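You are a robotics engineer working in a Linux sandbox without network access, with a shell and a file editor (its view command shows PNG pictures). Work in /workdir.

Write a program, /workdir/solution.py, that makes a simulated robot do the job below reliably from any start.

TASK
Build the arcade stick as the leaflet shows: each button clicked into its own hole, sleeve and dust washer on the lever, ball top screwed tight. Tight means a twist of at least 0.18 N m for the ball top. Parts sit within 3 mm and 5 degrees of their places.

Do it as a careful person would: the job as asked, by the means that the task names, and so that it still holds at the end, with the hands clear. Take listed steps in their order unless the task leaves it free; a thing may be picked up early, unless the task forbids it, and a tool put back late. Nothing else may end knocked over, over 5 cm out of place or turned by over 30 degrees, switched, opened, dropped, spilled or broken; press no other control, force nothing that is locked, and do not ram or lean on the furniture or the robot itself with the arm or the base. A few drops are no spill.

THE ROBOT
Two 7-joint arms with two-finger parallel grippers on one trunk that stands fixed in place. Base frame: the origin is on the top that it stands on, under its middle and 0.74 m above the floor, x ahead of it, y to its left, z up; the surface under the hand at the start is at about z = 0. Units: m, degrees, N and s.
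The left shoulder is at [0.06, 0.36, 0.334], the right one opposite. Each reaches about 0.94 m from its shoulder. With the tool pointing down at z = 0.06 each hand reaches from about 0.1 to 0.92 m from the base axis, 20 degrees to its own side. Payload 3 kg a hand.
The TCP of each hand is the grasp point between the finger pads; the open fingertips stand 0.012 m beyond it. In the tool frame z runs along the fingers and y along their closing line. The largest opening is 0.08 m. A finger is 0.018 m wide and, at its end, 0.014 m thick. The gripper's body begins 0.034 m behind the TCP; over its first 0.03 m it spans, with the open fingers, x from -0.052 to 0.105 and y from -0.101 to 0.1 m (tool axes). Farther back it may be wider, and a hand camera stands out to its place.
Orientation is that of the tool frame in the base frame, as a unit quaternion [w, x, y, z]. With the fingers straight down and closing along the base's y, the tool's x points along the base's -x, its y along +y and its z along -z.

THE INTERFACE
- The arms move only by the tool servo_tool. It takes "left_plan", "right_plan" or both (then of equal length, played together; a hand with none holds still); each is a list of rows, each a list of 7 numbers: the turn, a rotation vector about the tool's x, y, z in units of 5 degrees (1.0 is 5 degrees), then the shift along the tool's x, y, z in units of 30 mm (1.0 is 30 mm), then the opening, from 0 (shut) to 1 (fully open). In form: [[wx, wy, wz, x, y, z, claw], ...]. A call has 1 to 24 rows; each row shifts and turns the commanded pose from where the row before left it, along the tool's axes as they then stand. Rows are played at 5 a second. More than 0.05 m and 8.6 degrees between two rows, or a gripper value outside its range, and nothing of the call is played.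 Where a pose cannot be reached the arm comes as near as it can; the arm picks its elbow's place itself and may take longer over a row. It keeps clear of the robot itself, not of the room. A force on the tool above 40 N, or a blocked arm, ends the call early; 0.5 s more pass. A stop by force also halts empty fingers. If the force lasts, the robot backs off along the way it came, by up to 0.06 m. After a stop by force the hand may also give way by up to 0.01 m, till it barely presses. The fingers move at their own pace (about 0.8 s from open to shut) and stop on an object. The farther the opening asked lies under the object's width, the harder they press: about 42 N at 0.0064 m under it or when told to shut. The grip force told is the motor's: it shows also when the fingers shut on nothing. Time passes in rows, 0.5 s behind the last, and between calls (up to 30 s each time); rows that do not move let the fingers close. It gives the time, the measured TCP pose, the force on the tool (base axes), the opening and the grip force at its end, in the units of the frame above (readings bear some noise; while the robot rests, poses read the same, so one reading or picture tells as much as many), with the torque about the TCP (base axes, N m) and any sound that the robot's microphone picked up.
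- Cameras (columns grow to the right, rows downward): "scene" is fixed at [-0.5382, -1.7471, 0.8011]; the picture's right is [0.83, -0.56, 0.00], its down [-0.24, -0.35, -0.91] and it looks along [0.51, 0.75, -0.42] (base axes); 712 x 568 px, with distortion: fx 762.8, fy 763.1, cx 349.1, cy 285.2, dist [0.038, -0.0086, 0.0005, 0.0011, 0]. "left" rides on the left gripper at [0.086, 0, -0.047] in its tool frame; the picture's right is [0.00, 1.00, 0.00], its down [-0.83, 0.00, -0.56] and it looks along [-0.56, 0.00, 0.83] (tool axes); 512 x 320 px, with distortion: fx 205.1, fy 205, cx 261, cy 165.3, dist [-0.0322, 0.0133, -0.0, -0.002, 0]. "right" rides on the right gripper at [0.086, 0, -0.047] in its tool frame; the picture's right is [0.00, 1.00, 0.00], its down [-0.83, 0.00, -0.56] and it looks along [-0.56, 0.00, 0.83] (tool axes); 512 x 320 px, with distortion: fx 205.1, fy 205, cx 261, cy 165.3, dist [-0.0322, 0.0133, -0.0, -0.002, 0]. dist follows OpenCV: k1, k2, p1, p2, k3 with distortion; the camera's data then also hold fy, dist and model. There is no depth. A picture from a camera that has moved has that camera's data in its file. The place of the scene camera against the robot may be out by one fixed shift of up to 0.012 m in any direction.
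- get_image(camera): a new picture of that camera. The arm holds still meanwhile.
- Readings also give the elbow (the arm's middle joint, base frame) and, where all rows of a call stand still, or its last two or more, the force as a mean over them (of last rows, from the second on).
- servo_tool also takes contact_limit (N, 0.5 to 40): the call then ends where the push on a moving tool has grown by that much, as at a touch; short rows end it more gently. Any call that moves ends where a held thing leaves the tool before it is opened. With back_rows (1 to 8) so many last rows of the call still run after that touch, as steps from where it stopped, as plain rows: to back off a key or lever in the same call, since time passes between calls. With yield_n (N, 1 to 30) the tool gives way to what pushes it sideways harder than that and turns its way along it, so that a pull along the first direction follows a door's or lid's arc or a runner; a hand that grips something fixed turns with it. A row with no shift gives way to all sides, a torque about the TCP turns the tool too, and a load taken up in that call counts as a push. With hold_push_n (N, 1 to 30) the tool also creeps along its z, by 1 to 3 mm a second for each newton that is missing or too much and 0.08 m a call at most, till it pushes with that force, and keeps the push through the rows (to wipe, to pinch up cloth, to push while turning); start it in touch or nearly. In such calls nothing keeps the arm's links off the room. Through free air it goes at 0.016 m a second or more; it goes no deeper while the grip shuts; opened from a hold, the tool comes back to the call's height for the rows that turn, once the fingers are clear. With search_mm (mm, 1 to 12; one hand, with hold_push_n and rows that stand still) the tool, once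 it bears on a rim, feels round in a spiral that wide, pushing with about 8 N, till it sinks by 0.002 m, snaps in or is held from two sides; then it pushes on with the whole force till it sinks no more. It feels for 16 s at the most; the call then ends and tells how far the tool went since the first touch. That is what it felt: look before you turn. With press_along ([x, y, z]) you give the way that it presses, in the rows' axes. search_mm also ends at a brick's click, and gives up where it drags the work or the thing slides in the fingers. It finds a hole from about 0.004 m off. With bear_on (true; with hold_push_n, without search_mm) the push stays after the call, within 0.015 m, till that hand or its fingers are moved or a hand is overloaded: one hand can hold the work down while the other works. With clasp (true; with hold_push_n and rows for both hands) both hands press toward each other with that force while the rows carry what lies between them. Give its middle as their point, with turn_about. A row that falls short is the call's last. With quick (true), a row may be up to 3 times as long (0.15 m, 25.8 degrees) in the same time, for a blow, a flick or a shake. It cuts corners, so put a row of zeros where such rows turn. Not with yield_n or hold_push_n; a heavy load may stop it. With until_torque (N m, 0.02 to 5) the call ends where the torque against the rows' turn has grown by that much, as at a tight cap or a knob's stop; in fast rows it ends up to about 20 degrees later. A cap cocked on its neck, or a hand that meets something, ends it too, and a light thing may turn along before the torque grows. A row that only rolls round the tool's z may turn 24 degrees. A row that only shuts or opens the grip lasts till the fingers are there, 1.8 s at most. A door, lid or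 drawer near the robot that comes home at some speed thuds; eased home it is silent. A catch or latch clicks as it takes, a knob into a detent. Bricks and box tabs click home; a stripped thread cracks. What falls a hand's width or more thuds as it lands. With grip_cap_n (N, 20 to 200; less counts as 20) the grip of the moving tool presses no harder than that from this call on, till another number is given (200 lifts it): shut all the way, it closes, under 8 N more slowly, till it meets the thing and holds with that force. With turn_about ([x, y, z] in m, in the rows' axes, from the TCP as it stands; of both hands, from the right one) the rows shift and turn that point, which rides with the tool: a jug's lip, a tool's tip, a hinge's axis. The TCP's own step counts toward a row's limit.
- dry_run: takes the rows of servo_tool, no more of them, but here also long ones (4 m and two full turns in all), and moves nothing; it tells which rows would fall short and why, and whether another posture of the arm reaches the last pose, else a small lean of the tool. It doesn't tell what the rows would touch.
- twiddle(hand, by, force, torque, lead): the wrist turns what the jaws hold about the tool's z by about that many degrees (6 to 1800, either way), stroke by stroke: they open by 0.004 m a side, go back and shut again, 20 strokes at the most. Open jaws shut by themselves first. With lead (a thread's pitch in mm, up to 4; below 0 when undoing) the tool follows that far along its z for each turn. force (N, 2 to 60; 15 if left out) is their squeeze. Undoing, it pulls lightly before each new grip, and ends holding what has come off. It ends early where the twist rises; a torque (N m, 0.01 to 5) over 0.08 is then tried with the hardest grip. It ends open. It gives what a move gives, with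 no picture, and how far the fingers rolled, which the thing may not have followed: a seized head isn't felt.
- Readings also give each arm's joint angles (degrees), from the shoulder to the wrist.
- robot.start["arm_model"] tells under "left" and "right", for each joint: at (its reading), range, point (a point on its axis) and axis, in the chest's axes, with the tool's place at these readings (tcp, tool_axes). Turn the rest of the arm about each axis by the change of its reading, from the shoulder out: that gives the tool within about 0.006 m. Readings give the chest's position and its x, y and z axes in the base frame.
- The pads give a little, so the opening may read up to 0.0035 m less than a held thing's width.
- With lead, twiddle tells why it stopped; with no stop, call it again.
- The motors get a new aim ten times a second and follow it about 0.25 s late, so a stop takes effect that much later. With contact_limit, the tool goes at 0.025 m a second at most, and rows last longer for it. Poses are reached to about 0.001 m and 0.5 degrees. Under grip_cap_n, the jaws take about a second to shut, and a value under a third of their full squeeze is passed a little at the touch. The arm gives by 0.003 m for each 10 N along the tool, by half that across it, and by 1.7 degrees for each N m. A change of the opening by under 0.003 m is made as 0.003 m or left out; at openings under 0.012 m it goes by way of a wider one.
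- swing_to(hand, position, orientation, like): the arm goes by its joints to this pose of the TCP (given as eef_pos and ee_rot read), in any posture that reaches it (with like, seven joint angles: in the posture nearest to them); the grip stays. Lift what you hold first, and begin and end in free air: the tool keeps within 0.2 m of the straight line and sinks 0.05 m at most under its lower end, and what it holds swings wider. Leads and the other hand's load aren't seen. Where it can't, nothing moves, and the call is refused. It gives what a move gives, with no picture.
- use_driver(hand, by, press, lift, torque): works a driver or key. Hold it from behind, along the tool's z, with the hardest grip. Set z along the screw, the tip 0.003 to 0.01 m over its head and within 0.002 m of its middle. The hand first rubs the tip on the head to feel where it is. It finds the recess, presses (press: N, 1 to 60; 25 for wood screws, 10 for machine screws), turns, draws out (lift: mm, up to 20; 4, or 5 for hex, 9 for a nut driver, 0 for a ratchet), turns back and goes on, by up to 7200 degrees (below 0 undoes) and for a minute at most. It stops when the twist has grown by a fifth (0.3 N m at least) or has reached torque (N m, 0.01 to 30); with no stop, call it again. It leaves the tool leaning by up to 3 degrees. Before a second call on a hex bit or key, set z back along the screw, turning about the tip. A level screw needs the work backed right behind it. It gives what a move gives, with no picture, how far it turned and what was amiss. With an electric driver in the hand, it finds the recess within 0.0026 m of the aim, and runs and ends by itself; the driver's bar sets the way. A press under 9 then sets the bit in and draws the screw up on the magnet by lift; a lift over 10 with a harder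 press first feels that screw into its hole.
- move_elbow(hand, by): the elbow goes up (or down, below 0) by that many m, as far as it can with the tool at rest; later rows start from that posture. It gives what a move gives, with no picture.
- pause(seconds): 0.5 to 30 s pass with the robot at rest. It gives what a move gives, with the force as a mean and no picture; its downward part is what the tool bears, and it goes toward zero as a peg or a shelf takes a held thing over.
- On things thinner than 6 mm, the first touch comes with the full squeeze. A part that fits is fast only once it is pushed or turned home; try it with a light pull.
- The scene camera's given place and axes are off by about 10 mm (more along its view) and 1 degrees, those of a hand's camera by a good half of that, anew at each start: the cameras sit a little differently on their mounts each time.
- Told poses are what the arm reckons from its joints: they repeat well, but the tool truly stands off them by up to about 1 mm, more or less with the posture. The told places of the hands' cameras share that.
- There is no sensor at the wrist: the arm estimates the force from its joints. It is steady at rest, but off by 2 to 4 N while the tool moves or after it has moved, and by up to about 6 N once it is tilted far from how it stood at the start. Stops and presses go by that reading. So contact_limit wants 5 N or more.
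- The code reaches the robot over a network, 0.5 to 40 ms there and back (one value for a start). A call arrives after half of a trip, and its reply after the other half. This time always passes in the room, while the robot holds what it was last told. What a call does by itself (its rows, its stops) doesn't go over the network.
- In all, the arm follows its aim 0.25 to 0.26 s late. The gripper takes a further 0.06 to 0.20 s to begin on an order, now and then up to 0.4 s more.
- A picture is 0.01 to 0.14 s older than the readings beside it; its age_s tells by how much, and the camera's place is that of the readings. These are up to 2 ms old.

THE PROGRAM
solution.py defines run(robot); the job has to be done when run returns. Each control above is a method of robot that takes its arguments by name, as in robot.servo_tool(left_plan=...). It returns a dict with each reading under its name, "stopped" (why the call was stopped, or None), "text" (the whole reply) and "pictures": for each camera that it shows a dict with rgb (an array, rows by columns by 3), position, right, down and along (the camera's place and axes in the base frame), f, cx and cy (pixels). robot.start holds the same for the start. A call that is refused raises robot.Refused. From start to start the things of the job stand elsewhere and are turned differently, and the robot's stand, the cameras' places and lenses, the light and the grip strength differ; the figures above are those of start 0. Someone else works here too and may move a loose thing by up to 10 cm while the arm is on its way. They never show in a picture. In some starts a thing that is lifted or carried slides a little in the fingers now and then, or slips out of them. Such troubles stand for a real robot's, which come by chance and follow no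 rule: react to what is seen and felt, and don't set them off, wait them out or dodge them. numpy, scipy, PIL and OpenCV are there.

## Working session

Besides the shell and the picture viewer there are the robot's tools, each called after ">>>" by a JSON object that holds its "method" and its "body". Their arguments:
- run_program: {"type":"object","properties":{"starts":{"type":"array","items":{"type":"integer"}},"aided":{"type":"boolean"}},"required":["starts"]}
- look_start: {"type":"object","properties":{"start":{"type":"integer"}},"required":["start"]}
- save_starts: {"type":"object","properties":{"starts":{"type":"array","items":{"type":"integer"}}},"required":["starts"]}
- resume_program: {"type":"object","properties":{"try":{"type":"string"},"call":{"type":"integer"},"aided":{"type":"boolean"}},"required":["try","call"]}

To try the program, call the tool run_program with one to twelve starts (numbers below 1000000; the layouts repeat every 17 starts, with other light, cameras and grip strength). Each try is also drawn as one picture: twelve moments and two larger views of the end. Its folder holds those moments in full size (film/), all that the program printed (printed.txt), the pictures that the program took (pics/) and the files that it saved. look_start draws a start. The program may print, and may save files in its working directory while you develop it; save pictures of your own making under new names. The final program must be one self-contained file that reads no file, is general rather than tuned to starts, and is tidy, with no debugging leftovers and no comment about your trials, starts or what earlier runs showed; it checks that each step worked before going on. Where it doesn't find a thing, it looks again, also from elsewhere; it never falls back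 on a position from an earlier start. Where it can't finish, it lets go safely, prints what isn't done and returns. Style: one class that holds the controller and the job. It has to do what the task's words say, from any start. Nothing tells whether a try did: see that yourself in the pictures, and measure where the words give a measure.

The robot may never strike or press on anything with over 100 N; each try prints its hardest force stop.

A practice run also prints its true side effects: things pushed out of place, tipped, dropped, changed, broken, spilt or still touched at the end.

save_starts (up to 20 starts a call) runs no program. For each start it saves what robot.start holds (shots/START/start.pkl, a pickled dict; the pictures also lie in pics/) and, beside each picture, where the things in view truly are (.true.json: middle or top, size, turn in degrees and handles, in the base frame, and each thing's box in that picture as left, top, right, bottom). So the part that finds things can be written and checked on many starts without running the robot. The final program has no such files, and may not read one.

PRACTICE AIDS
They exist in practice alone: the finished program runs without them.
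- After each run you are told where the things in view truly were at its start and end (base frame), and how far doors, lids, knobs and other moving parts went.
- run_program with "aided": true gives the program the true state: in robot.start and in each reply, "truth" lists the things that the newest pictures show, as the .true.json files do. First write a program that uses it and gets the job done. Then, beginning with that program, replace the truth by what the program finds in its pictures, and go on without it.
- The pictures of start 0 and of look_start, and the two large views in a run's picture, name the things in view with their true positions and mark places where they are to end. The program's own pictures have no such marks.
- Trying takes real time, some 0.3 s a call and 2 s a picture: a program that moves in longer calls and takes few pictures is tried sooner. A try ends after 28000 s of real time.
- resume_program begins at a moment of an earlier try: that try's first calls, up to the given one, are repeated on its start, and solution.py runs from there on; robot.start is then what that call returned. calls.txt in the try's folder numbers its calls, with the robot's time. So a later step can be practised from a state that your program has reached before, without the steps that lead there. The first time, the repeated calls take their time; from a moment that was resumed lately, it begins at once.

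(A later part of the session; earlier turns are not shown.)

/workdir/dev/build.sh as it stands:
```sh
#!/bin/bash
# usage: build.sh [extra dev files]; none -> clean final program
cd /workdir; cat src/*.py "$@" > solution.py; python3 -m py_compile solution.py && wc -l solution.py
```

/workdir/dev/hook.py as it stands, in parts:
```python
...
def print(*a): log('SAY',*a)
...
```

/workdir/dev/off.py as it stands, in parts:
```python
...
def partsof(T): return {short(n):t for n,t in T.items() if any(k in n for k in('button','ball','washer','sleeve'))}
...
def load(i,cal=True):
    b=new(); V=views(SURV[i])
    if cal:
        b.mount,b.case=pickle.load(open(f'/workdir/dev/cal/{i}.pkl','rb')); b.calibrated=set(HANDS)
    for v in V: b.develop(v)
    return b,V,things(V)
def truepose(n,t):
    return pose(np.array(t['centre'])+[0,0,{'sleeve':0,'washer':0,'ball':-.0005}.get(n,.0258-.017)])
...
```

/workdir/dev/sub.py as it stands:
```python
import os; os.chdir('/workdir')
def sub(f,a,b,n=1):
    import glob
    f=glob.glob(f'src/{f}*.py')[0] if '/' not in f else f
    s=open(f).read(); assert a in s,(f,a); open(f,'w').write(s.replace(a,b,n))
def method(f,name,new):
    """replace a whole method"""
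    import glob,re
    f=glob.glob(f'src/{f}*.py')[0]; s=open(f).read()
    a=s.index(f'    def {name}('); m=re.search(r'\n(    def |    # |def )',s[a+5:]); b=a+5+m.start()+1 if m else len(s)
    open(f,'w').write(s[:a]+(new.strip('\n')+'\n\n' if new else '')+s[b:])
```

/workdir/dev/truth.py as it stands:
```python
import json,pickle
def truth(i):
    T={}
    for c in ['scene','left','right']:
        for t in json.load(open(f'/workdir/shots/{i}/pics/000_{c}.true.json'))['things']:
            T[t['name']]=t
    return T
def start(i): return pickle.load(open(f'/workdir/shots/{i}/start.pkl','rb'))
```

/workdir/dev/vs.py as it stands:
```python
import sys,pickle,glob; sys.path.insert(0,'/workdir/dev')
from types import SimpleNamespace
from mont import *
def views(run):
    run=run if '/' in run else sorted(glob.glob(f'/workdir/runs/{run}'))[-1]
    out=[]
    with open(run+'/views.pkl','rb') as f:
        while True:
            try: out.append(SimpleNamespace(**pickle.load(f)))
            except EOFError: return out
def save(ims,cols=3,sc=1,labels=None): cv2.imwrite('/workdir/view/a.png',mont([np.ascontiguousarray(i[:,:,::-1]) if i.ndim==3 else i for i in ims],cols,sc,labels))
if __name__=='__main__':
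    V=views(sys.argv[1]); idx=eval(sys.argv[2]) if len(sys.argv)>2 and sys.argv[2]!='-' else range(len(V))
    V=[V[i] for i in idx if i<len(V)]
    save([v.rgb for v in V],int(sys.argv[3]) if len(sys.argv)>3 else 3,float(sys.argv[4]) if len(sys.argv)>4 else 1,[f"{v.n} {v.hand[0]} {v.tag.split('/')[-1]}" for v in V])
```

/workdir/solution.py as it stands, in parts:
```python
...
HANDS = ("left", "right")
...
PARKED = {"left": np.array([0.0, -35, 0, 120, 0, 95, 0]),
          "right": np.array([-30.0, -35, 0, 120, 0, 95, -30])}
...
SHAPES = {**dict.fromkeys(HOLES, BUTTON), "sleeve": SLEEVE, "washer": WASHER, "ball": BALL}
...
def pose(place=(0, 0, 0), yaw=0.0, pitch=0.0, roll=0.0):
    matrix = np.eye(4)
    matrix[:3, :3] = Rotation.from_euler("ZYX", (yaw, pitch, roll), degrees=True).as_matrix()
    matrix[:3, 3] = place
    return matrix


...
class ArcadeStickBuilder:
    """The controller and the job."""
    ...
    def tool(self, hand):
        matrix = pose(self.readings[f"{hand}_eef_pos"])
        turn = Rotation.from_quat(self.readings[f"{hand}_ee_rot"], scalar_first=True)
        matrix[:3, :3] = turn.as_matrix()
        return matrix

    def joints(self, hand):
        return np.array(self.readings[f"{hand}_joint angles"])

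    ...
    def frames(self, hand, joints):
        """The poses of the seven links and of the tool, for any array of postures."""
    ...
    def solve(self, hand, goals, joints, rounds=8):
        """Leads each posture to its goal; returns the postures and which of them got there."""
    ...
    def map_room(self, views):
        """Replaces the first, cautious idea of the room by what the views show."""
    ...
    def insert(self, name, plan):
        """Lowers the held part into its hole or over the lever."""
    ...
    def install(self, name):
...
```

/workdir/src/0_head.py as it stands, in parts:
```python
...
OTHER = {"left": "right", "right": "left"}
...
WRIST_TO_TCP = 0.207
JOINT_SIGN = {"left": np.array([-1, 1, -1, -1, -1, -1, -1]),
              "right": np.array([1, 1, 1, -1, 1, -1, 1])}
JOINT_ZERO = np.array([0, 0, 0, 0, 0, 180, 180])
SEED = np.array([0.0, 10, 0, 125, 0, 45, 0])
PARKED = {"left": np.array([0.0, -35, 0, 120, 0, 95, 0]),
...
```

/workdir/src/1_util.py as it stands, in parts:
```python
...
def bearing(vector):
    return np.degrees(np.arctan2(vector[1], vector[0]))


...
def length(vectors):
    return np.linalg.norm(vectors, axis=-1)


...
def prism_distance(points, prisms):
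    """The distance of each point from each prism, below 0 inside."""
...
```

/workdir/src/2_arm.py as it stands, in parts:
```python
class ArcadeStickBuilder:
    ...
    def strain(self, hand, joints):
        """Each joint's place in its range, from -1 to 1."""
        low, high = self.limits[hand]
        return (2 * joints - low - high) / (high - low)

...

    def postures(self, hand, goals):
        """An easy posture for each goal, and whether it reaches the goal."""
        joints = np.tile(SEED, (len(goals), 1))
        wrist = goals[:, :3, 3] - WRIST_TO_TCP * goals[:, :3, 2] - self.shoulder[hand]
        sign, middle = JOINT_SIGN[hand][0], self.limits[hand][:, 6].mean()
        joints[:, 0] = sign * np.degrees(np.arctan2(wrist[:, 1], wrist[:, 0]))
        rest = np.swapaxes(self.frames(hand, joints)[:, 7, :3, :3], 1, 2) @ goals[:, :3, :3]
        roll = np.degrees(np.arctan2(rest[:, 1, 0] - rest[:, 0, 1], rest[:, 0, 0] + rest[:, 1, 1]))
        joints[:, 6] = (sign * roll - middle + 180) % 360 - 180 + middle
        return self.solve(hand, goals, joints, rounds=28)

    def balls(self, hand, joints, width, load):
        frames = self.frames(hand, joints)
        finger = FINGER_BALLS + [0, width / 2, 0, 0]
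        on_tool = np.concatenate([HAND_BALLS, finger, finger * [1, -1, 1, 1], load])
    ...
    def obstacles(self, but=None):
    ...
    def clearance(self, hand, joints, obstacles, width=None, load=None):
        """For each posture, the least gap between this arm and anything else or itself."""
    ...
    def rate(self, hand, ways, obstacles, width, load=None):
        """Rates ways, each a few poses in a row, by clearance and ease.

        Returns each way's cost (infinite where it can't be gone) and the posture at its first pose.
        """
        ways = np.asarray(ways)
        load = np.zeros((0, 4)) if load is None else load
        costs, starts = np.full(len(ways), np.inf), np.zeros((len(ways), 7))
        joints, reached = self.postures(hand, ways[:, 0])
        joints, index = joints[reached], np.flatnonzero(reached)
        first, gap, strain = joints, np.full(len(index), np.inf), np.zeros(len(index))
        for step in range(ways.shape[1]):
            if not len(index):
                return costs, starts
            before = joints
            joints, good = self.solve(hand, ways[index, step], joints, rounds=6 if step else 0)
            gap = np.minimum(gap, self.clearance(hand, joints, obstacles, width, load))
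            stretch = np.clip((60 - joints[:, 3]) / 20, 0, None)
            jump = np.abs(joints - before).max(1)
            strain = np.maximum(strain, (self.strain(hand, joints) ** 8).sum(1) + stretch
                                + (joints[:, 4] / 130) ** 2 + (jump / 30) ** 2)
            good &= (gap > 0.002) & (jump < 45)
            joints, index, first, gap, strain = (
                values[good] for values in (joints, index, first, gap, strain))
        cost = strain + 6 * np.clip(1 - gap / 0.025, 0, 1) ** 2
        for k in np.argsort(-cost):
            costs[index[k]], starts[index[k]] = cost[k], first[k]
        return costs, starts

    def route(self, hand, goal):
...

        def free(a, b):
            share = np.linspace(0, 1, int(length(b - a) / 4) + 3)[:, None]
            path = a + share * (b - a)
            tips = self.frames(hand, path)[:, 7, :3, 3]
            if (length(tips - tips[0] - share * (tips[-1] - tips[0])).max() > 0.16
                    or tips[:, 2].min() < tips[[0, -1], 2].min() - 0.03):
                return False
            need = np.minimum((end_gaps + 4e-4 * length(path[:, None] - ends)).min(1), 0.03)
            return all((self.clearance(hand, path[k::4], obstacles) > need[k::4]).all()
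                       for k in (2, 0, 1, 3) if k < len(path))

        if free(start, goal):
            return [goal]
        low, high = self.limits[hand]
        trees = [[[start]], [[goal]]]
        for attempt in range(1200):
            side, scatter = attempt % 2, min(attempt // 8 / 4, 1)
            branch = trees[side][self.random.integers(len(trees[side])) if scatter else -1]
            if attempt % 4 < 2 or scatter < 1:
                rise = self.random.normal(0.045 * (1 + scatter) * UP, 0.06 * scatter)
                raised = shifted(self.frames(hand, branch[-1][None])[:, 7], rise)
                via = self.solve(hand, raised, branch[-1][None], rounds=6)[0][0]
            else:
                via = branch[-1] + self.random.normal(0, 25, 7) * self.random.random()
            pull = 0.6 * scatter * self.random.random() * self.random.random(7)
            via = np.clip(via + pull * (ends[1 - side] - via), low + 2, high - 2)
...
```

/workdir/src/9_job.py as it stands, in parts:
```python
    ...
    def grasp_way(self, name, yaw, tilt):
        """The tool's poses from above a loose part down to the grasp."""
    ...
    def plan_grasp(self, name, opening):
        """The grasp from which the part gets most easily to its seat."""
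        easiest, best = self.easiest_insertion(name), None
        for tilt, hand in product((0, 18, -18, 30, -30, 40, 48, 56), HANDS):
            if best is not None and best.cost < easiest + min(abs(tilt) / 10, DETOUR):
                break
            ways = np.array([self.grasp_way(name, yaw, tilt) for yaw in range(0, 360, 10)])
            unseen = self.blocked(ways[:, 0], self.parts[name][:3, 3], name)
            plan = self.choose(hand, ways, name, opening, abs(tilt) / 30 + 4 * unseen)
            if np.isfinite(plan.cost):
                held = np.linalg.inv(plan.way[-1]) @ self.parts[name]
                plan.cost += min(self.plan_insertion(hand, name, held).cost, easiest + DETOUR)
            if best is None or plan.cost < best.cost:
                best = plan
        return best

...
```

>>> {"method": "run_program", "body": {"starts": [4,5,8,0], "aided": true}}

```text
start 4: the program crashed; ended at 1 s after 1 calls; force stops 0; side effects: none; picture: runs/018_start4/film.png
truly, at the start (base frame, m): arcade stick case middle [0.33, -0.109, 0.044], turned -87.0 degrees; shaft sleeve middle [0.446, -0.096, 0.015], turned -80.0 degrees; dust washer middle [0.268, 0.125, 0.023], turned 113.0 degrees; orange arcade button middle [0.241, -0.341, 0.017], turned -93.0 degrees; pink arcade button middle [0.106, -0.175, 0.017], turned 127.0 degrees; white arcade button middle [0.469, -0.315, 0.017], turned 1.0 degrees; teal arcade button middle [0.199, -0.24, 0.017], turned 31.0 degrees; blue arcade button middle [0.192, -0.179, 0.017], turned -67.0 degrees; yellow arcade button middle [0.441, -0.383, 0.017], turned -80.0 degrees; ball top middle [0.156, 0.165, 0.017], turned -66.0 degrees; gamepad leaflet middle [0.469, -0.66, 0.133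], turned -90.0 degrees; arcade stick leaflet middle [0.574, -0.062, 0.133], turned -90.0 degrees; blue plug middle [0.414, 0.209, 0.006], turned 90.0 degrees
truly, at the end (base frame, m): arcade stick case middle [0.33, -0.109, 0.044], turned -87.0 degrees; shaft sleeve middle [0.446, -0.096, 0.015], turned -80.0 degrees; dust washer middle [0.268, 0.125, 0.023], turned 113.0 degrees; orange arcade button middle [0.241, -0.341, 0.017], turned -93.0 degrees; pink arcade button middle [0.106, -0.175, 0.017], turned 127.0 degrees; white arcade button middle [0.469, -0.315, 0.017], turned 1.0 degrees; teal arcade button middle [0.199, -0.24, 0.017], turned 31.0 degrees; blue arcade button middle [0.192, -0.179, 0.017], turned -67.0 degrees; yellow arcade button middle [0.441, -0.383, 0.017], turned -80.0 degrees; ball top middle [0.156, 0.165, 0.017], turned -66.0 degrees; gamepad leaflet middle [0.469, -0.66, 0.133], turned -90.0 degrees; arcade stick leaflet middle [0.574, -0.062, 0.133], turned -90.0 degrees
Traceback (most recent call last):
  File "solution.py", line 1312, in run
    try: b.build()
         ~~~~~~~^^
  File "solution.py", line 1236, in build
    self.survey()
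    ~~~~~~~~~~~^^
  File "solution.py", line 926, in survey
    self.move(hand, shifted(tool, max(0.4 - tool[2, 3], 0.01) * UP))
    ~~~~~~~~~^^^^^^^^^^^^^^^^^^^^^^^^^^^^^^^^^^^^^^^^^^^^^^^^^^^^^^^
  File "solution.py", line 482, in move
    stopped = self.glide(hand, *goals, pace=pace)
  File "solution.py", line 456, in glide
    return self.play(hand, self.rows(hand, goals, pace, 7), **options)
           ~~~~~~~~~^^^^^^^^^^^^^^^^^^^^^^^^^^^^^^^^^^^^^^^^^^^^^^^^^^
  File "solution.py", line 463, in play
    stopped = self.act("servo_tool", **{f"{hand}_plan": batch.tolist()}, **options)["stopped"]
              ~~~~~~~~^^^^^^^^^^^^^^^^^^^^^^^^^^^^^^^^^^^^^^^^^^^^^^^^^^^^^^^^^^^^^
  File "solution.py", line 1270, in _act2
    log(f"  #{self.ncall} t={r.get('time', 0):.1f} {control[:5]} {h[0]} n{len(k.get(h + '_plan', []))}", self.tool(h)[:3, 3], "w", self.width(h), "F", self.force(h), "T", self.readings[h + "_ft_torque"], op or "", ex or "")
                                                                                                                                                       ^^^^^^^^^^
AttributeError: 'ArcadeStickBuilder' object has no attribute 'force'

During handling of the above exception, another exception occurred:

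Traceback (most recent call last):
  File "solution.py", line 1313, in run
    except Exception: log(_tb.format_exc()); _print('EXC')
                      ~~~^^^^^^^^^^^^^^^^^^
  File "solution.py", line 1253, in log
    def log(*a): print(*a, file=_log, flush=True)
                 ~~~~~^^^^^^^^^^^^^^^^^^^^^^^^^^^
TypeError: print() got an unexpected keyword argument 'file'

start 5: the program crashed; ended at 1 s after 1 calls; force stops 0; side effects: none; picture: runs/018_start5/film.png
truly, at the start (base frame, m): arcade stick case middle [0.277, -0.15, 0.044], turned 91.0 degrees; shaft sleeve middle [0.391, 0.031, 0.015], turned 180.0 degrees; dust washer middle [0.371, 0.118, 0.023], turned 95.0 degrees; orange arcade button middle [0.427, -0.363, 0.017], turned -150.0 degrees; pink arcade button middle [0.308, -0.347, 0.017], turned 92.0 degrees; white arcade button middle [0.245, -0.351, 0.017], turned 98.0 degrees; teal arcade button middle [0.41, -0.092, 0.017], turned -139.0 degrees; blue arcade button middle [0.444, -0.251, 0.017], turned -166.0 degrees; yellow arcade button middle [0.437, -0.153, 0.017], turned 97.0 degrees; ball top middle [0.205, 0.154, 0.017], turned 1.0 degrees; arcade stick leaflet middle [0.603, -0.172, 0.133], turned -95.0 degrees; gamepad leaflet middle [0.469, -0.66, 0.133], turned -90.0 degrees; peg block middle [0.371, 0.118, 0.014], turned -85.0 degrees; blue plug middle [0.414, 0.209, 0.006], turned 90.0 degrees
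truly, at the end (base frame, m): arcade stick case middle [0.277, -0.15, 0.044], turned 91.0 degrees; shaft sleeve middle [0.391, 0.031, 0.015], turned 180.0 degrees; dust washer middle [0.371, 0.118, 0.023], turned 95.0 degrees; orange arcade button middle [0.427, -0.363, 0.017], turned -150.0 degrees; pink arcade button middle [0.308, -0.347, 0.017], turned 92.0 degrees; white arcade button middle [0.245, -0.351, 0.017], turned 98.0 degrees; teal arcade button middle [0.41, -0.092, 0.017], turned -139.0 degrees; blue arcade button middle [0.444, -0.251, 0.017], turned -166.0 degrees; yellow arcade button middle [0.437, -0.153, 0.017], turned 97.0 degrees; ball top middle [0.205, 0.154, 0.017], turned 1.0 degrees; arcade stick leaflet middle [0.603, -0.172, 0.133], turned -95.0 degrees; gamepad leaflet middle [0.469, -0.66, 0.133], turned -90.0 degrees
Traceback (most recent call last):
  File "solution.py", line 1312, in run
    try: b.build()
         ~~~~~~~^^
  File "solution.py", line 1236, in build
    self.survey()
    ~~~~~~~~~~~^^
  File "solution.py", line 926, in survey
    self.move(hand, shifted(tool, max(0.4 - tool[2, 3], 0.01) * UP))
    ~~~~~~~~~^^^^^^^^^^^^^^^^^^^^^^^^^^^^^^^^^^^^^^^^^^^^^^^^^^^^^^^
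  File "solution.py", line 482, in move
    stopped = self.glide(hand, *goals, pace=pace)
  File "solution.py", line 456, in glide
    return self.play(hand, self.rows(hand, goals, pace, 7), **options)
           ~~~~~~~~~^^^^^^^^^^^^^^^^^^^^^^^^^^^^^^^^^^^^^^^^^^^^^^^^^^
  File "solution.py", line 463, in play
    stopped = self.act("servo_tool", **{f"{hand}_plan": batch.tolist()}, **options)["stopped"]
              ~~~~~~~~^^^^^^^^^^^^^^^^^^^^^^^^^^^^^^^^^^^^^^^^^^^^^^^^^^^^^^^^^^^^^
  File "solution.py", line 1270, in _act2
    log(f"  #{self.ncall} t={r.get('time', 0):.1f} {control[:5]} {h[0]} n{len(k.get(h + '_plan', []))}", self.tool(h)[:3, 3], "w", self.width(h), "F", self.force(h), "T", self.readings[h + "_ft_torque"], op or "", ex or "")
                                                                                                                                                       ^^^^^^^^^^
AttributeError: 'ArcadeStickBuilder' object has no attribute 'force'

During handling of the above exception, another exception occurred:

Traceback (most recent call last):
  File "solution.py", line 1313, in run
    except Exception: log(_tb.format_exc()); _print('EXC')
                      ~~~^^^^^^^^^^^^^^^^^^
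  File "solution.py", line 1253, in log
    def log(*a): print(*a, file=_log, flush=True)
                 ~~~~~^^^^^^^^^^^^^^^^^^^^^^^^^^^
TypeError: print() got an unexpected keyword argument 'file'

start 8: the program crashed; ended at 1 s after 1 calls; force stops 0; side effects: none; picture: runs/018_start8/film.png
truly, at the start (base frame, m): arcade stick case middle [0.356, -0.114, 0.044], turned -86.0 degrees; shaft sleeve middle [0.156, 0.097, 0.015], turned -21.0 degrees; dust washer middle [0.33, 0.085, 0.023], turned 90.0 degrees; orange arcade button middle [0.138, -0.193, 0.017], turned -146.0 degrees; pink arcade button middle [0.411, -0.408, 0.017], turned 104.0 degrees; white arcade button middle [0.198, -0.31, 0.017], turned -49.0 degrees; teal arcade button middle [0.203, -0.103, 0.017], turned 60.0 degrees; blue arcade button middle [0.26, -0.297, 0.017], turned 110.0 degrees; yellow arcade button middle [0.284, -0.388, 0.017], turned 162.0 degrees; ball top middle [0.363, 0.166, 0.017], turned -113.0 degrees; arcade stick leaflet middle [0.58, -0.145, 0.133], turned -95.0 degrees; gamepad leaflet middle [0.469, -0.66, 0.133], turned -90.0 degrees; peg block middle [0.33, 0.085, 0.014], turned -90.0 degrees; blue plug middle [0.414, 0.209, 0.006], turned 90.0 degrees
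truly, at the end (base frame, m): arcade stick case middle [0.356, -0.114, 0.044], turned -86.0 degrees; shaft sleeve middle [0.156, 0.097, 0.015], turned -21.0 degrees; dust washer middle [0.33, 0.085, 0.023], turned 90.0 degrees; orange arcade button middle [0.138, -0.193, 0.017], turned -146.0 degrees; pink arcade button middle [0.411, -0.408, 0.017], turned 104.0 degrees; white arcade button middle [0.198, -0.31, 0.017], turned -49.0 degrees; teal arcade button middle [0.203, -0.103, 0.017], turned 60.0 degrees; blue arcade button middle [0.26, -0.297, 0.017], turned 110.0 degrees; yellow arcade button middle [0.284, -0.388, 0.017], turned 162.0 degrees; ball top middle [0.363, 0.166, 0.017], turned -113.0 degrees; gamepad leaflet middle [0.469, -0.66, 0.133], turned -90.0 degrees; arcade stick leaflet middle [0.58, -0.145, 0.133], turned -95.0 degrees
Traceback (most recent call last):
  File "solution.py", line 1312, in run
    try: b.build()
         ~~~~~~~^^
  File "solution.py", line 1236, in build
    self.survey()
    ~~~~~~~~~~~^^
  File "solution.py", line 926, in survey
    self.move(hand, shifted(tool, max(0.4 - tool[2, 3], 0.01) * UP))
    ~~~~~~~~~^^^^^^^^^^^^^^^^^^^^^^^^^^^^^^^^^^^^^^^^^^^^^^^^^^^^^^^
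  File "solution.py", line 482, in move
    stopped = self.glide(hand, *goals, pace=pace)
  File "solution.py", line 456, in glide
    return self.play(hand, self.rows(hand, goals, pace, 7), **options)
           ~~~~~~~~~^^^^^^^^^^^^^^^^^^^^^^^^^^^^^^^^^^^^^^^^^^^^^^^^^^
  File "solution.py", line 463, in play
    stopped = self.act("servo_tool", **{f"{hand}_plan": batch.tolist()}, **options)["stopped"]
              ~~~~~~~~^^^^^^^^^^^^^^^^^^^^^^^^^^^^^^^^^^^^^^^^^^^^^^^^^^^^^^^^^^^^^
  File "solution.py", line 1270, in _act2
    log(f"  #{self.ncall} t={r.get('time', 0):.1f} {control[:5]} {h[0]} n{len(k.get(h + '_plan', []))}", self.tool(h)[:3, 3], "w", self.width(h), "F", self.force(h), "T", self.readings[h + "_ft_torque"], op or "", ex or "")
                                                                                                                                                       ^^^^^^^^^^
AttributeError: 'ArcadeStickBuilder' object has no attribute 'force'

During handling of the above exception, another exception occurred:

Traceback (most recent call last):
  File "solution.py", line 1313, in run
    except Exception: log(_tb.format_exc()); _print('EXC')
                      ~~~^^^^^^^^^^^^^^^^^^
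  File "solution.py", line 1253, in log
    def log(*a): print(*a, file=_log, flush=True)
                 ~~~~~^^^^^^^^^^^^^^^^^^^^^^^^^^^
TypeError: print() got an unexpected keyword argument 'file'

start 0: the program crashed; ended at 1 s after 1 calls; force stops 0; side effects: none; picture: runs/018_start0/film.png
truly, at the start (base frame, m): arcade stick case middle [0.361, -0.445, 0.044], turned -88.0 degrees; shaft sleeve middle [0.184, -0.227, 0.015], turned 22.0 degrees; dust washer middle [0.33, -0.227, 0.023], turned 91.0 degrees; orange arcade button middle [0.187, -0.538, 0.017], turned 84.0 degrees; pink arcade button middle [0.199, -0.727, 0.017], turned -146.0 degrees; white arcade button middle [0.105, -0.563, 0.017], turned -47.0 degrees; teal arcade button middle [0.288, -0.709, 0.017], turned 31.0 degrees; blue arcade button middle [0.17, -0.431, 0.017], turned 142.0 degrees; yellow arcade button middle [0.205, -0.624, 0.017], turned -78.0 degrees; ball top middle [0.422, -0.226, 0.027], turned 162.0 degrees; blue plug middle [0.414, -0.091, 0.006], turned 90.0 degrees; wiring chart middle [0.639, 0.16, 0.14], turned -90.0 degrees; blue plug middle [0.414, -0.036, 0.006], turned 90.0 degrees; green plug middle [0.414, 0.076, 0.006], turned 90.0 degrees; switch board middle [0.51, 0.16, 0.031], turned -90.0 degrees; orange plug middle [0.414, 0.133, 0.006], turned 90.0 degrees
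truly, at the end (base frame, m): arcade stick case middle [0.361, -0.445, 0.044], turned -88.0 degrees; shaft sleeve middle [0.184, -0.227, 0.015], turned 22.0 degrees; dust washer middle [0.33, -0.227, 0.023], turned 91.0 degrees; orange arcade button middle [0.187, -0.538, 0.017], turned 84.0 degrees; pink arcade button middle [0.199, -0.727, 0.017], turned -146.0 degrees; white arcade button middle [0.105, -0.563, 0.017], turned -47.0 degrees; teal arcade button middle [0.288, -0.709, 0.017], turned 31.0 degrees; blue arcade button middle [0.17, -0.431, 0.017], turned 142.0 degrees; yellow arcade button middle [0.205, -0.624, 0.017], turned -78.0 degrees; ball top middle [0.422, -0.226, 0.027], turned 162.0 degrees; wiring chart middle [0.639, 0.16, 0.14], turned -90.0 degrees; blue plug middle [0.414, -0.091, 0.006], turned 90.0 degrees; blue plug middle [0.414, -0.036, 0.006], turned 90.0 degrees; switch board middle [0.51, 0.16, 0.031], turned -90.0 degrees; green plug middle [0.414, 0.076, 0.006], turned 90.0 degrees
Traceback (most recent call last):
  File "solution.py", line 1312, in run
    try: b.build()
         ~~~~~~~^^
  File "solution.py", line 1236, in build
    self.survey()
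    ~~~~~~~~~~~^^
  File "solution.py", line 926, in survey
    self.move(hand, shifted(tool, max(0.4 - tool[2, 3], 0.01) * UP))
    ~~~~~~~~~^^^^^^^^^^^^^^^^^^^^^^^^^^^^^^^^^^^^^^^^^^^^^^^^^^^^^^^
  File "solution.py", line 482, in move
    stopped = self.glide(hand, *goals, pace=pace)
  File "solution.py", line 456, in glide
    return self.play(hand, self.rows(hand, goals, pace, 7), **options)
           ~~~~~~~~~^^^^^^^^^^^^^^^^^^^^^^^^^^^^^^^^^^^^^^^^^^^^^^^^^^
  File "solution.py", line 463, in play
    stopped = self.act("servo_tool", **{f"{hand}_plan": batch.tolist()}, **options)["stopped"]
              ~~~~~~~~^^^^^^^^^^^^^^^^^^^^^^^^^^^^^^^^^^^^^^^^^^^^^^^^^^^^^^^^^^^^^
  File "solution.py", line 1270, in _act2
    log(f"  #{self.ncall} t={r.get('time', 0):.1f} {control[:5]} {h[0]} n{len(k.get(h + '_plan', []))}", self.tool(h)[:3, 3], "w", self.width(h), "F", self.force(h), "T", self.readings[h + "_ft_torque"], op or "", ex or "")
                                                                                                                                                       ^^^^^^^^^^
AttributeError: 'ArcadeStickBuilder' object has no attribute 'force'

During handling of the above exception, another exception occurred:

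Traceback (most recent call last):
  File "solution.py", line 1313, in run
    except Exception: log(_tb.format_exc()); _print('EXC')
                      ~~~^^^^^^^^^^^^^^^^^^
  File "solution.py", line 1253, in log
    def log(*a): print(*a, file=_log, flush=True)
                 ~~~~~^^^^^^^^^^^^^^^^^^^^^^^^^^^
TypeError: print() got an unexpected keyword argument 'file'
```

```bash
cd /workdir; for d in runs/018_*; do echo "## $d"; grep -a "^SAY\|^check_hold\|^plan_gr\|Error\|DRY\|search_mm" $d/log.txt | sed 's/\[[0-9.]*s\]//; s/  */ /g' | cut -c1-150; done
```

```text
## runs/018_start0
## runs/018_start4
## runs/018_start5
## runs/018_start8
```

```bash
cd /workdir && sed -i 's/^def log(\*a): print(/_print=print\ndef log(*a): _print(/; s/self.force(h)/np.array(self.readings[h+"_ft_force"])/' dev/hook.py && cat > dev/mock.py <<'E'
"""kinematics-only mock: python3 mock.py LAYOUTS [v]  (perception stubbed, planning real)"""
import sys,glob,time,os,pickle; sys.path.insert(0,'/workdir/dev'); os.chdir('/tmp')
import off
from truth import start
G={}; exec(compile(''.join(open(f).read() for f in sorted(glob.glob('/workdir/src/*.py'))+['/workdir/dev/hook.py']),'/workdir/solution.py','exec'),G)
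P=print; globals().update({k:v for k,v in G.items() if not k.startswith('__') and k!='print'})
class Fake:
    class Refused(Exception): pass
    def __init__(s,i): s.start=start(i); s.start['pictures']={}
    def set(s,h,q):
        T=s.b.frames(h,q)[7]; return {h+'_joint angles':q,h+'_eef_pos':T[:3,3],h+'_ee_rot':Rotation.from_matrix(T[:3,:3]).as_quat(scalar_first=True),'stopped':None,'text':''}
    def swing_to(s,hand,position,orientation,like): return s.set(hand,np.array(like))
    def dry_run(s,**k): return {}
    def pause(s,**k): return {'stopped':None}
    def servo_tool(s,**k):
        b=s.b; h='left' if 'left_plan' in k else 'right'; T=b.tool(h); q=b.joints(h); r=np.array(k[h+'_plan']); assert len(r)<=24
        pull=len(r)==4 and r[0,6]==0 and -.05<r[0,5]<0
        for w in r*(not pull):
            D=pose(w[3:6]*.03); D[:3,:3]=Rotation.from_rotvec(w[:3]*5,degrees=True).as_matrix(); T=T@D
            q=b.solve(h,T[None],q[None],5)[0][0]
        o=s.set(h,q); w=r[-1,6]*.08
        o[h+'_gripper_width']=w or 2*SHAPES[s.name].radius-.001; o['heard']='snap' if k.get('contact_limit',0)>15 else ''; o[h+'_ft_torque']=[0,0,.4*(w==0)]
        return o
def make(i):
    b0,V,T=off.load(i); f=f'/tmp/room{i}.pkl'
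    if not os.path.exists(f):
        b0.map_room([V[k] for k in(1,2,3,8,9,10)]); pickle.dump({k:getattr(b0,k) for k in('scenery','leaflets','block','bare','case')},open(f,'wb'))
    r=Fake(i); b=r.b=ArcadeStickBuilder(r); b.__dict__.update(pickle.load(open(f,'rb')))
    for h in HANDS: b.readings.update(r.set(h,PARKED[h]))
    b.parts={n:off.truepose(n,t) for n,t in off.partsof(T).items()}
    b.picture=lambda h:SimpleNamespace(tool=b.tool(h),hand=h,truth=None,width=0)
    b.fit_part=lambda n,v,g,*a,**k:(g,np.ones(len(v))); b.fit_case=lambda v,g,*a:g
    b.check_hold=lambda *a:None; b.inspect=lambda *a:True
    loc=b.locate
    def locate(n):
        r.name=n; p=b.parts[n].copy(); b.recognise=lambda *a:p
        if p[2,3]<SHAPES[n].foot and p[2,2]>.9: p[2,3]=SHAPES[n].foot
        loc(n)
    b.locate=locate
    return b
def play(b,n):
    out=[]; ap=ArcadeStickBuilder.approach
    def approach(p):
        out.append('%s%s %.1f t%.0f'%(sys._getframe(1).f_code.co_name[:2],p.hand[0].upper(),p.cost,np.degrees(np.arcsin(p.way[-1][2,0])))); ap(b,p)
    b.approach=approach; G['print']=lambda *a:out.append('!'+a[0].split(':')[-1]) if 'N m' not in a[0] else 0
    try: b.install(n)
    except RuntimeError as e: out=out[:6]+['FAIL']; b.held=None; b.load={h:np.zeros((0,4)) for h in HANDS}
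    return out
if __name__=='__main__':
    for i in eval(sys.argv[1]):
        b=make(i); t0=time.time()
        for n in SHAPES:
            o=play(b,n)
            if len(sys.argv)>2 or any(x[:2] in('se','FA') or x[0]=='!' or float(x.split()[1])>8 for x in o): P(i,n,*o,sep=' | ')
    P(time.time()-t0)
E
dev/build.sh dev/hook.py; python3 dev/mock.py '[2]' v 2>&1 | tail -14
```

```text
1315 solution.py
2 | pink | taL 2.8 t-0 | inL 1.7 t-0 | prL 0.1 t-0
2 | teal | taL 7.4 t18 | inL 3.9 t18 | prL 0.1 t-0
2 | yellow | taR 2.4 t-0 | inR 1.9 t-0 | prR 0.3 t-0
2 | blue | taL 5.0 t-18 | inL 3.7 t-18 | prL 0.1 t-0
2 | orange | taL 2.1 t-0 | inL 1.9 t0 | prL 0.0 t-0
2 | white | taL 7.3 t18 | inL 3.7 t18 | prL 0.1 t-0
2 | sleeve | taL 1.6 t-0 | inL 0.4 t0
2 | washer | taL 3.1 t-0 | inL 2.1 t0
2 | ball | taR 1.6 t-0 | inR 1.1 t0
6.237099885940552
```

```bash
cd /workdir && python3 dev/mock.py 'range(17)' 2>&1 | tail -50 | cut -c1-200
```

```text
0 | blue | taR 12.1 t48 | seR 0.8 t48 | taR 2.3 t-0 | inR 2.3 t-0 | prR 0.5 t-0
1 | blue | taR 7.9 t40 | seR 0.5 t40 | taL 2.4 t-0 | inL 1.8 t0 | prL 0.0 t-0
1 | orange | taR 8.6 t48 | seR 0.6 t48 | taL 2.5 t-0 | inL 1.9 t-0 | prL 0.0 t-0
3 | white | taL inf t-0 | ! no arm can get there | taL inf t-0 | ! no arm can get there | taL inf t-0 | ! no arm can get there | FAIL
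3 | sleeve | taL inf t-0 | ! no arm can get there | taL inf t-0 | ! no arm can get there | taL inf t-0 | ! no arm can get there | FAIL
3 | ball | taL 6.9 t18 | seL 0.2 t18 | taL 2.2 t-0 | inL 2.1 t0
5 | ball | taR 5.0 t-0 | seR 0.8 t-0 | taL 2.0 t-0 | inL 0.9 t0
Traceback (most recent call last):
  File "/workdir/dev/mock.py", line 53, in <module>
    o=play(b,n)
  File "/workdir/dev/mock.py", line 46, in play
    try: b.install(n)
         ~~~~~~~~~^^^
  File "/workdir/solution.py", line 1309, in _inst2
    def _inst2(s,n): log('=====',n,'call',s.ncall,'pic',s.npic); _inst(s,n)
                                                                 ~~~~~^^^^^
  File "/workdir/solution.py", line 1226, in install
    if self.advance(name):
       ~~~~~~~~~~~~^^^^^^
  File "/workdir/solution.py", line 1195, in advance
    self.locate(name)
    ~~~~~~~~~~~^^^^^^
  File "/workdir/dev/mock.py", line 36, in locate
    r.name=n; p=b.parts[n].copy(); b.recognise=lambda *a:p
                ~~~~~~~^^^
KeyError: 'yellow'
```

```bash
cd /workdir && sed -i 's/r.name=n; p=b.parts\[n\].copy();/r.name=n; p=r.p=b.parts.setdefault(n,getattr(r,"p",0)).copy();/' dev/mock.py && python3 dev/mock.py 'range(6,17)' 2>&1 | tail -50 | cut -c1-200
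cat > dev/t_why.py <<'E'
from mock import *
import mock
def why(i,n,prev=True):
    b=make(i)
    for m in SHAPES:
        if m==n: break
        b.done.append(m)
    op=2*SHAPES[n].radius+.012; O=b.obstacles(n); R=[]
    for h in HANDS:
        C=list(product(range(0,360,5),range(-36,80,6))); W=np.array([b.grasp_way(n,*c)[-1] for c in C])
        q,ok=b.postures(h,W); q=q[ok]; C=np.array(C)[ok]
        if not len(q): continue
        g=b.clearance(h,q,O,op,np.zeros((0,4))); c,r=b.balls(h,q,op,np.zeros((0,4))); f,fr=b.balls(OTHER[h],PARKED[OTHER[h]][None],.08,np.zeros((0,4)))
        for k in np.argsort(-g)[:3]:
            D=prism_distance(c[k,10:],O)-r[10:,None]; S=prism_distance(c[k,10:],b.stand)-r[10:,None]
            P(i,n,h,C[k],'gap %.0f'%(g[k]*1e3),'room %.0f'%(D.min()*1e3),np.unravel_index(D.argmin(),D.shape)[0]-22,'stand %.0f'%(S.min()*1e3),np.unravel_index(S.argmin(),S.shape)[0]-22,'other %.0f'%((length(c[k][:,None]-f[0])-r[:,None]-fr).min()*1e3),'self %.0f'%((length(c[k][23:,None]-c[k][:10])-r[23:,None]-r[:10]).min()*1e3),q[k].round(),(g>.002).sum())
for a in eval(sys.argv[1]): why(*a)
E
python3 dev/t_why.py '[(3,"white"),(3,"sleeve")]'
```

```text
7 | yellow | ! the right arm finds no way | ! the right arm finds no way | taR 2.3 t-0 | inR 1.9 t-0 | ! the right arm finds no way | inR 2.0 t-0 | prR 0.3 t-0
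10 | orange | taR 8.8 t-18 | inR 5.0 t-18 | prR 1.0 t-0
10 | ball | taL 6.5 t-18 | seL 1.0 t-18 | taL 1.1 t-0 | inL 0.9 t0
11 | orange | taR 13.4 t56 | seR 2.2 t56 | taR 2.8 t-0 | inR 2.6 t-0 | prR 0.9 t-0
11 | ball | taL 7.1 t-18 | seL 0.5 t-18 | taL 1.0 t-0 | inL 0.9 t-0
13 | sleeve | taR 12.2 t56 | seR 2.7 t56 | taL 0.9 t-0 | inL 0.5 t0
14 | yellow | taL 8.3 t18 | inL 3.6 t18 | prL 0.1 t-0
15 | teal | taR 9.0 t18 | inR 3.9 t18 | ! the right arm finds no way | inR 4.1 t18 | prR 0.7 t-0
15 | white | taL 8.1 t18 | inL 3.8 t18 | prL 0.1 t-0
16 | orange | taL inf t-0 | ! no arm can get there | taL inf t-0 | ! no arm can get there | taL inf t-0 | ! no arm can get there | FAIL
15.529064416885376
3 white left [55 30] gap -1 room -1 0 stand 2 31 other 40 self 374 [ 79.  77.  -4.  45.  38.  43. 109.] 0
3 white left [50 30] gap -2 room -2 43 stand 4 31 other 48 self 376 [ 77.  80.  -0.  39.  34.  47. 106.] 0
3 white left [60 30] gap -3 room -1 0 stand -3 15 other 32 self 370 [ 83.  76. -11.  48.  46.  41. 111.] 0
3 white right [185   6] gap 22 room 22 61 stand 22 39 other 455 self 42 [ -7.  11. -14. 169. 137.   8.  18.] 132
3 white right [5 0] gap 22 room 22 43 stand 28 47 other 509 self 55 [ -71.   13.   10.  169. -126.    3.   60.] 132
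3 white right [10  0] gap 21 room 21 0 stand 29 42 other 508 self 51 [ -71.   13.   10.  169. -127.    3.   55.] 132
3 sleeve left [125  -6] gap 4 room 5 47 stand 10 15 other 29 self 389 [  76.   74.    7.   44.   -5.   68. -155.] 20
3 sleeve left [35 18] gap 4 room 4 0 stand 4 31 other 39 self 365 [77. 62.  0. 68. 24. 45. 96.] 20
3 sleeve left [130  -6] gap 4 room 4 47 stand 15 45 other 30 self 389 [  76.   73.    7.   45.   -4.   68. -150.] 20
3 sleeve right [135   0] gap 8 room 10 16 stand 8 45 other 484 self 25 [ -50.   13.   12.  171. -146.    5.  -27.] 20
3 sleeve right [190   0] gap 8 room 14 47 stand 8 43 other 483 self 26 [ -49.   13.   12.  171. -147.    5.  -81.] 20
3 sleeve right [195   0] gap 8 room 14 47 stand 8 39 other 482 self 27 [ -49.   13.   11.  171. -147.    5.  -86.] 20
```

```bash
cd /workdir && grep -ah "^PROBE r" runs/012_start12/log.txt runs/013_start12/log.txt | awk '$3==-30' | sed 's/  */ /g' | cut -c1-210 | tail -14; python3 -c "
import pickle; s=pickle.load(open('shots/2/start.pkl','rb')); print(s['arm_model']['right']['range'])"; python3 dev/t_why.py '[(16,"orange"),(11,"orange")]'
```

```text
PROBE r -30 0 36 0 row 14 dist 0.148 at the shoulder) 0.005 0.0 other 464 (6,3) self 38 (79,1) stand 31 (79,1) False [-28 7 -1 172 0 35 0] 
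PROBE r -30 0 48 0 row 17 dist 0.126 the robot's body 0.006 0.0 other 464 (6,3) self 28 (79,1) stand 23 (79,1) True [-29 13 -1 169 1 46 0] 
PROBE r -30 0 56 0 row 19 dist 0.112 the robot's body 0.007 0.0 other 464 (6,3) self 30 (79,1) stand 25 (79,1) True [-28 18 -1 166 1 53 0] 
PROBE r -30 180 -36 0 row 16 dist 0.131 at the shoulder) 0.004 0.0 other 461 (6,3) self 101 (27,4) stand 89 (81,0) False [ -23 6 -6 172 2 34 -181] 
PROBE r -30 20 48 0 row 17 dist 0.127 the robot's body 0.007 0.0 other 463 (6,3) self 30 (79,1) stand 25 (79,1) True [-26 13 4 169 -14 46 2] 
PROBE right -30 0 12 1 no posture
PROBE right -30 0 24 1 no posture
PROBE r -30 180 0 1 row 5 dist 0.215 at the shoulder) 0.005 0.0 other 465 (3,3) self 108 (29,0) stand 91 (77,0) False [ 150 -15 -161 162 129 -5 67] 
PROBE right -30 180 -12 1 no posture
PROBE right -30 180 -24 1 no posture
PROBE right -30 45 12 1 no posture
PROBE r -30 90 0 1 row 1 dist 0.261 the robot's body 0.021 0.0 other 459 (3,3) self 24 (23,6) stand 85 (47,0) True [-161 -34 119 162 -91 -29 -7] 
PROBE right -30 135 -12 1 no posture
[[-164.0, 164.0], [-99.0, 99.0], [-164.0, 164.0], [6.0, 174.0], [-164.0, 164.0], [-33.0, 179.0], [-209.0, 119.0]]
16 orange left [215  -6] gap 5 room 5 47 stand 6 43 other 30 self 369 [ 73.  56.   7.  80.  -0.  43. -68.] 12
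16 orange left [210  -6] gap 4 room 5 47 stand 4 43 other 32 self 369 [ 73.  56.   7.  79.  -1.  43. -73.] 12
16 orange left [180  -6] gap 4 room 5 47 stand 4 43 other 30 self 374 [  72.   58.    8.   75.   -1.   49. -102.] 12
16 orange right [215  -6] gap 5 room 5 47 stand 6 43 other 454 self 30 [   5.   14.  -21.  171. -138.   -0.  -92.] 8
16 orange right [210  -6] gap 4 room 5 47 stand 4 43 other 454 self 36 [   4.   14.  -20.  171. -138.   -1.  -89.] 8
16 orange right [180  -6] gap 4 room 5 47 stand 4 43 other 454 self 42 [  -5.   15.  -13.  169. -144.   -3.  -54.] 8
11 orange left [15 54] gap 7 room 7 32 stand 4 52 other 34 self 376 [63. 82. 21. 41. 35. 70. 67.] 2
11 orange left [20 54] gap 3 room 3 32 stand 1 52 other 34 self 371 [61. 76. 23. 53. 37. 62. 66.] 2
11 orange left [20 48] gap 2 room 10 44 stand 1 52 other 27 self 370 [63. 74. 20. 55. 34. 59. 69.] 2
11 orange right [15 54] gap 7 room 7 32 stand 4 52 other 454 self 34 [ -2.  17.  -5. 168. -22.  48.   1.] 9
11 orange right [ 5 54] gap 7 room 7 44 stand 9 52 other 455 self 34 [ -6.  18.  -5. 167. -16.  49.  -0.] 9
11 orange right [ 0 54] gap 7 room 7 46 stand 10 47 other 455 self 34 [ -9.  18.  -5. 167. -13.  49.  -1.] 9
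```

```bash
cd /workdir && python3 - <<'E'
import sys; sys.path.insert(0,'dev')
from sub import *
sub('0','SEED = np.array([0.0, 10, 0, 125, 0, 45, 0])','''# The usual posture, and two with the wrist turned outward that reach close to the arm's own foot.
SEEDS = np.array([(0.0, 10, 0, 125, 0, 45, 0), (12, 15, 0, 165, 140, 0, 0), (-12, 15, 0, 165, -140, 0, 0)])''')
method('2','postures','''
    def postures(self, hand, goals):
        """Postures that reach the goals, and which goal each of them reaches."""
        wrists = goals[:, :3, 3] - WRIST_TO_TCP * goals[:, :3, 2] - self.shoulder[hand]
        seed, index = np.nonzero((SEEDS[:, 4:5] == 0) | (length(wrists[:, :2]) < 0.28))
        joints, goals = SEEDS[seed], goals[index]
        sign, middle = JOINT_SIGN[hand][0], self.limits[hand][:, 6].mean()
        joints[:, 0] += sign * bearing(wrists[index].T)
        rest = np.swapaxes(self.frames(hand, joints)[:, 7, :3, :3], 1, 2) @ goals[:, :3, :3]
        roll = bearing((rest[:, 0, 0] + rest[:, 1, 1], rest[:, 1, 0] - rest[:, 0, 1]))
        joints[:, 6] = (sign * roll - middle + 180) % 360 - 180 + middle
        joints, reached = self.solve(hand, goals, joints, rounds=28)
        return joints[reached], index[reached]
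''')
sub('2','''        joints, reached = self.postures(hand, ways[:, 0])
        joints, index = joints[reached], np.flatnonzero(reached)
''','''        joints, index = self.postures(hand, ways[:, 0])
''')
sub('2','''        """Each joint's place in its range, from -1 to 1."""
        low, high = self.limits[hand]
        return (2 * joints - low - high) / (high - low)''','''        """How far each joint is from where it is at ease, from -1 to 1."""
        low, high = self.limits[hand]
        strain = (2 * joints - low - high) / (high - low)
        outward = np.abs(joints[:, 4]) > 115
        strain[outward, 4] = (joints[outward, 4] - 145 * np.sign(joints[outward, 4])) / 40
        return strain''')
sub('2','(joints[:, 4] / 130) ** 2','(joints[:, 4] / 100) ** 2')
sub('9','(0, 18, -18, 30, -30, 40, 48, 56)','(0, -6, 6, 18, -18, 30, -30, 40, 48, 56)')
sub('dev/t_why.py','q,ok=b.postures(h,W); q=q[ok];','q,ok=b.postures(h,W);')
sub('dev/mock.py',"p.hand[0].upper(),p.cost","p.hand[0].upper()+'f'*int(abs(p.joints[4])>100),p.cost")
E
python3 dev/mock.py 'range(17)' 2>&1 | tail -50 | cut -c1-200;  python3 dev/mock.py '[3,16]' v | grep Rf
```

```text
0 | blue | taRf 10.2 t-18 | inR 4.5 t-18 | prR 0.7 t-0
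1 | blue | taR 7.8 t40 | seR 0.5 t40 | taL 2.4 t-0 | inL 1.8 t0 | prL 0.0 t-0
1 | orange | taR 8.3 t48 | seR 0.6 t48 | taL 2.5 t-0 | inL 1.9 t-0 | prL 0.0 t-0
3 | sleeve | taRf 10.4 t-6 | inR 2.3 t-6
7 | yellow | ! the right arm finds no way | ! the right arm finds no way | taR 2.3 t-0 | inR 1.9 t-0 | ! the right arm finds no way | inR 2.0 t-0 | prR 0.3 t-0
10 | ball | taL 6.5 t-18 | seL 1.0 t-18 | taL 1.1 t-0 | inL 0.9 t0
11 | orange | taR 13.4 t56 | seR 2.3 t56 | taR 2.8 t-0 | inR 2.6 t-0 | prR 0.9 t-0
15 | teal | ! the right arm finds no way | taR 9.3 t18 | ! the right arm finds no way | taR 9.7 t-18 | ! the right arm finds no way | ! the right arm finds no way | taR 15.0 t18 | inR 3.9 t18 | prR 0.
16 | orange | taRf 14.9 t-6 | inRf 5.4 t-6 | prL 1.7 t-0
10.705826759338379
3 | pink | taRf 5.0 t-0 | inR 2.2 t0 | prR 0.3 t-0
3 | white | taRf 7.7 t6 | inR 3.6 t6 | prR 2.0 t-0
3 | sleeve | taRf 10.4 t-6 | inR 2.3 t-6
16 | orange | taRf 14.9 t-6 | inRf 5.4 t-6 | prL 1.7 t-0
```

```bash
cd /workdir && python3 - <<'E'
import sys; sys.path.insert(0,'dev')
from sub import *
sub('2','def free(a, b):','def free(a, b):')
sub('2','''            need = np.minimum((end_gaps + 4e-4 * length(path[:, None] - ends)).min(1), 0.03)''','''            need = np.minimum((end_gaps + margin * length(path[:, None] - ends) / 75).min(1), margin)''')
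sub('2','''        if free(start, goal):''','''        margin = 0.03
        if free(start, goal):''')
sub('2','''            branch = trees[side][self''','''            margin = np.interp(attempt, (30, 200), (0.03, 0.008))
            branch = trees[side][self''')
E
python3 dev/mock.py '[7,15]' 2>&1 | tail -50 | cut -c1-200; dev/build.sh dev/hook.py
```

```text
15 | teal | taR 9.3 t18 | inR 3.9 t18 | prR 0.6 t-0
10.86822772026062
1322 solution.py
```

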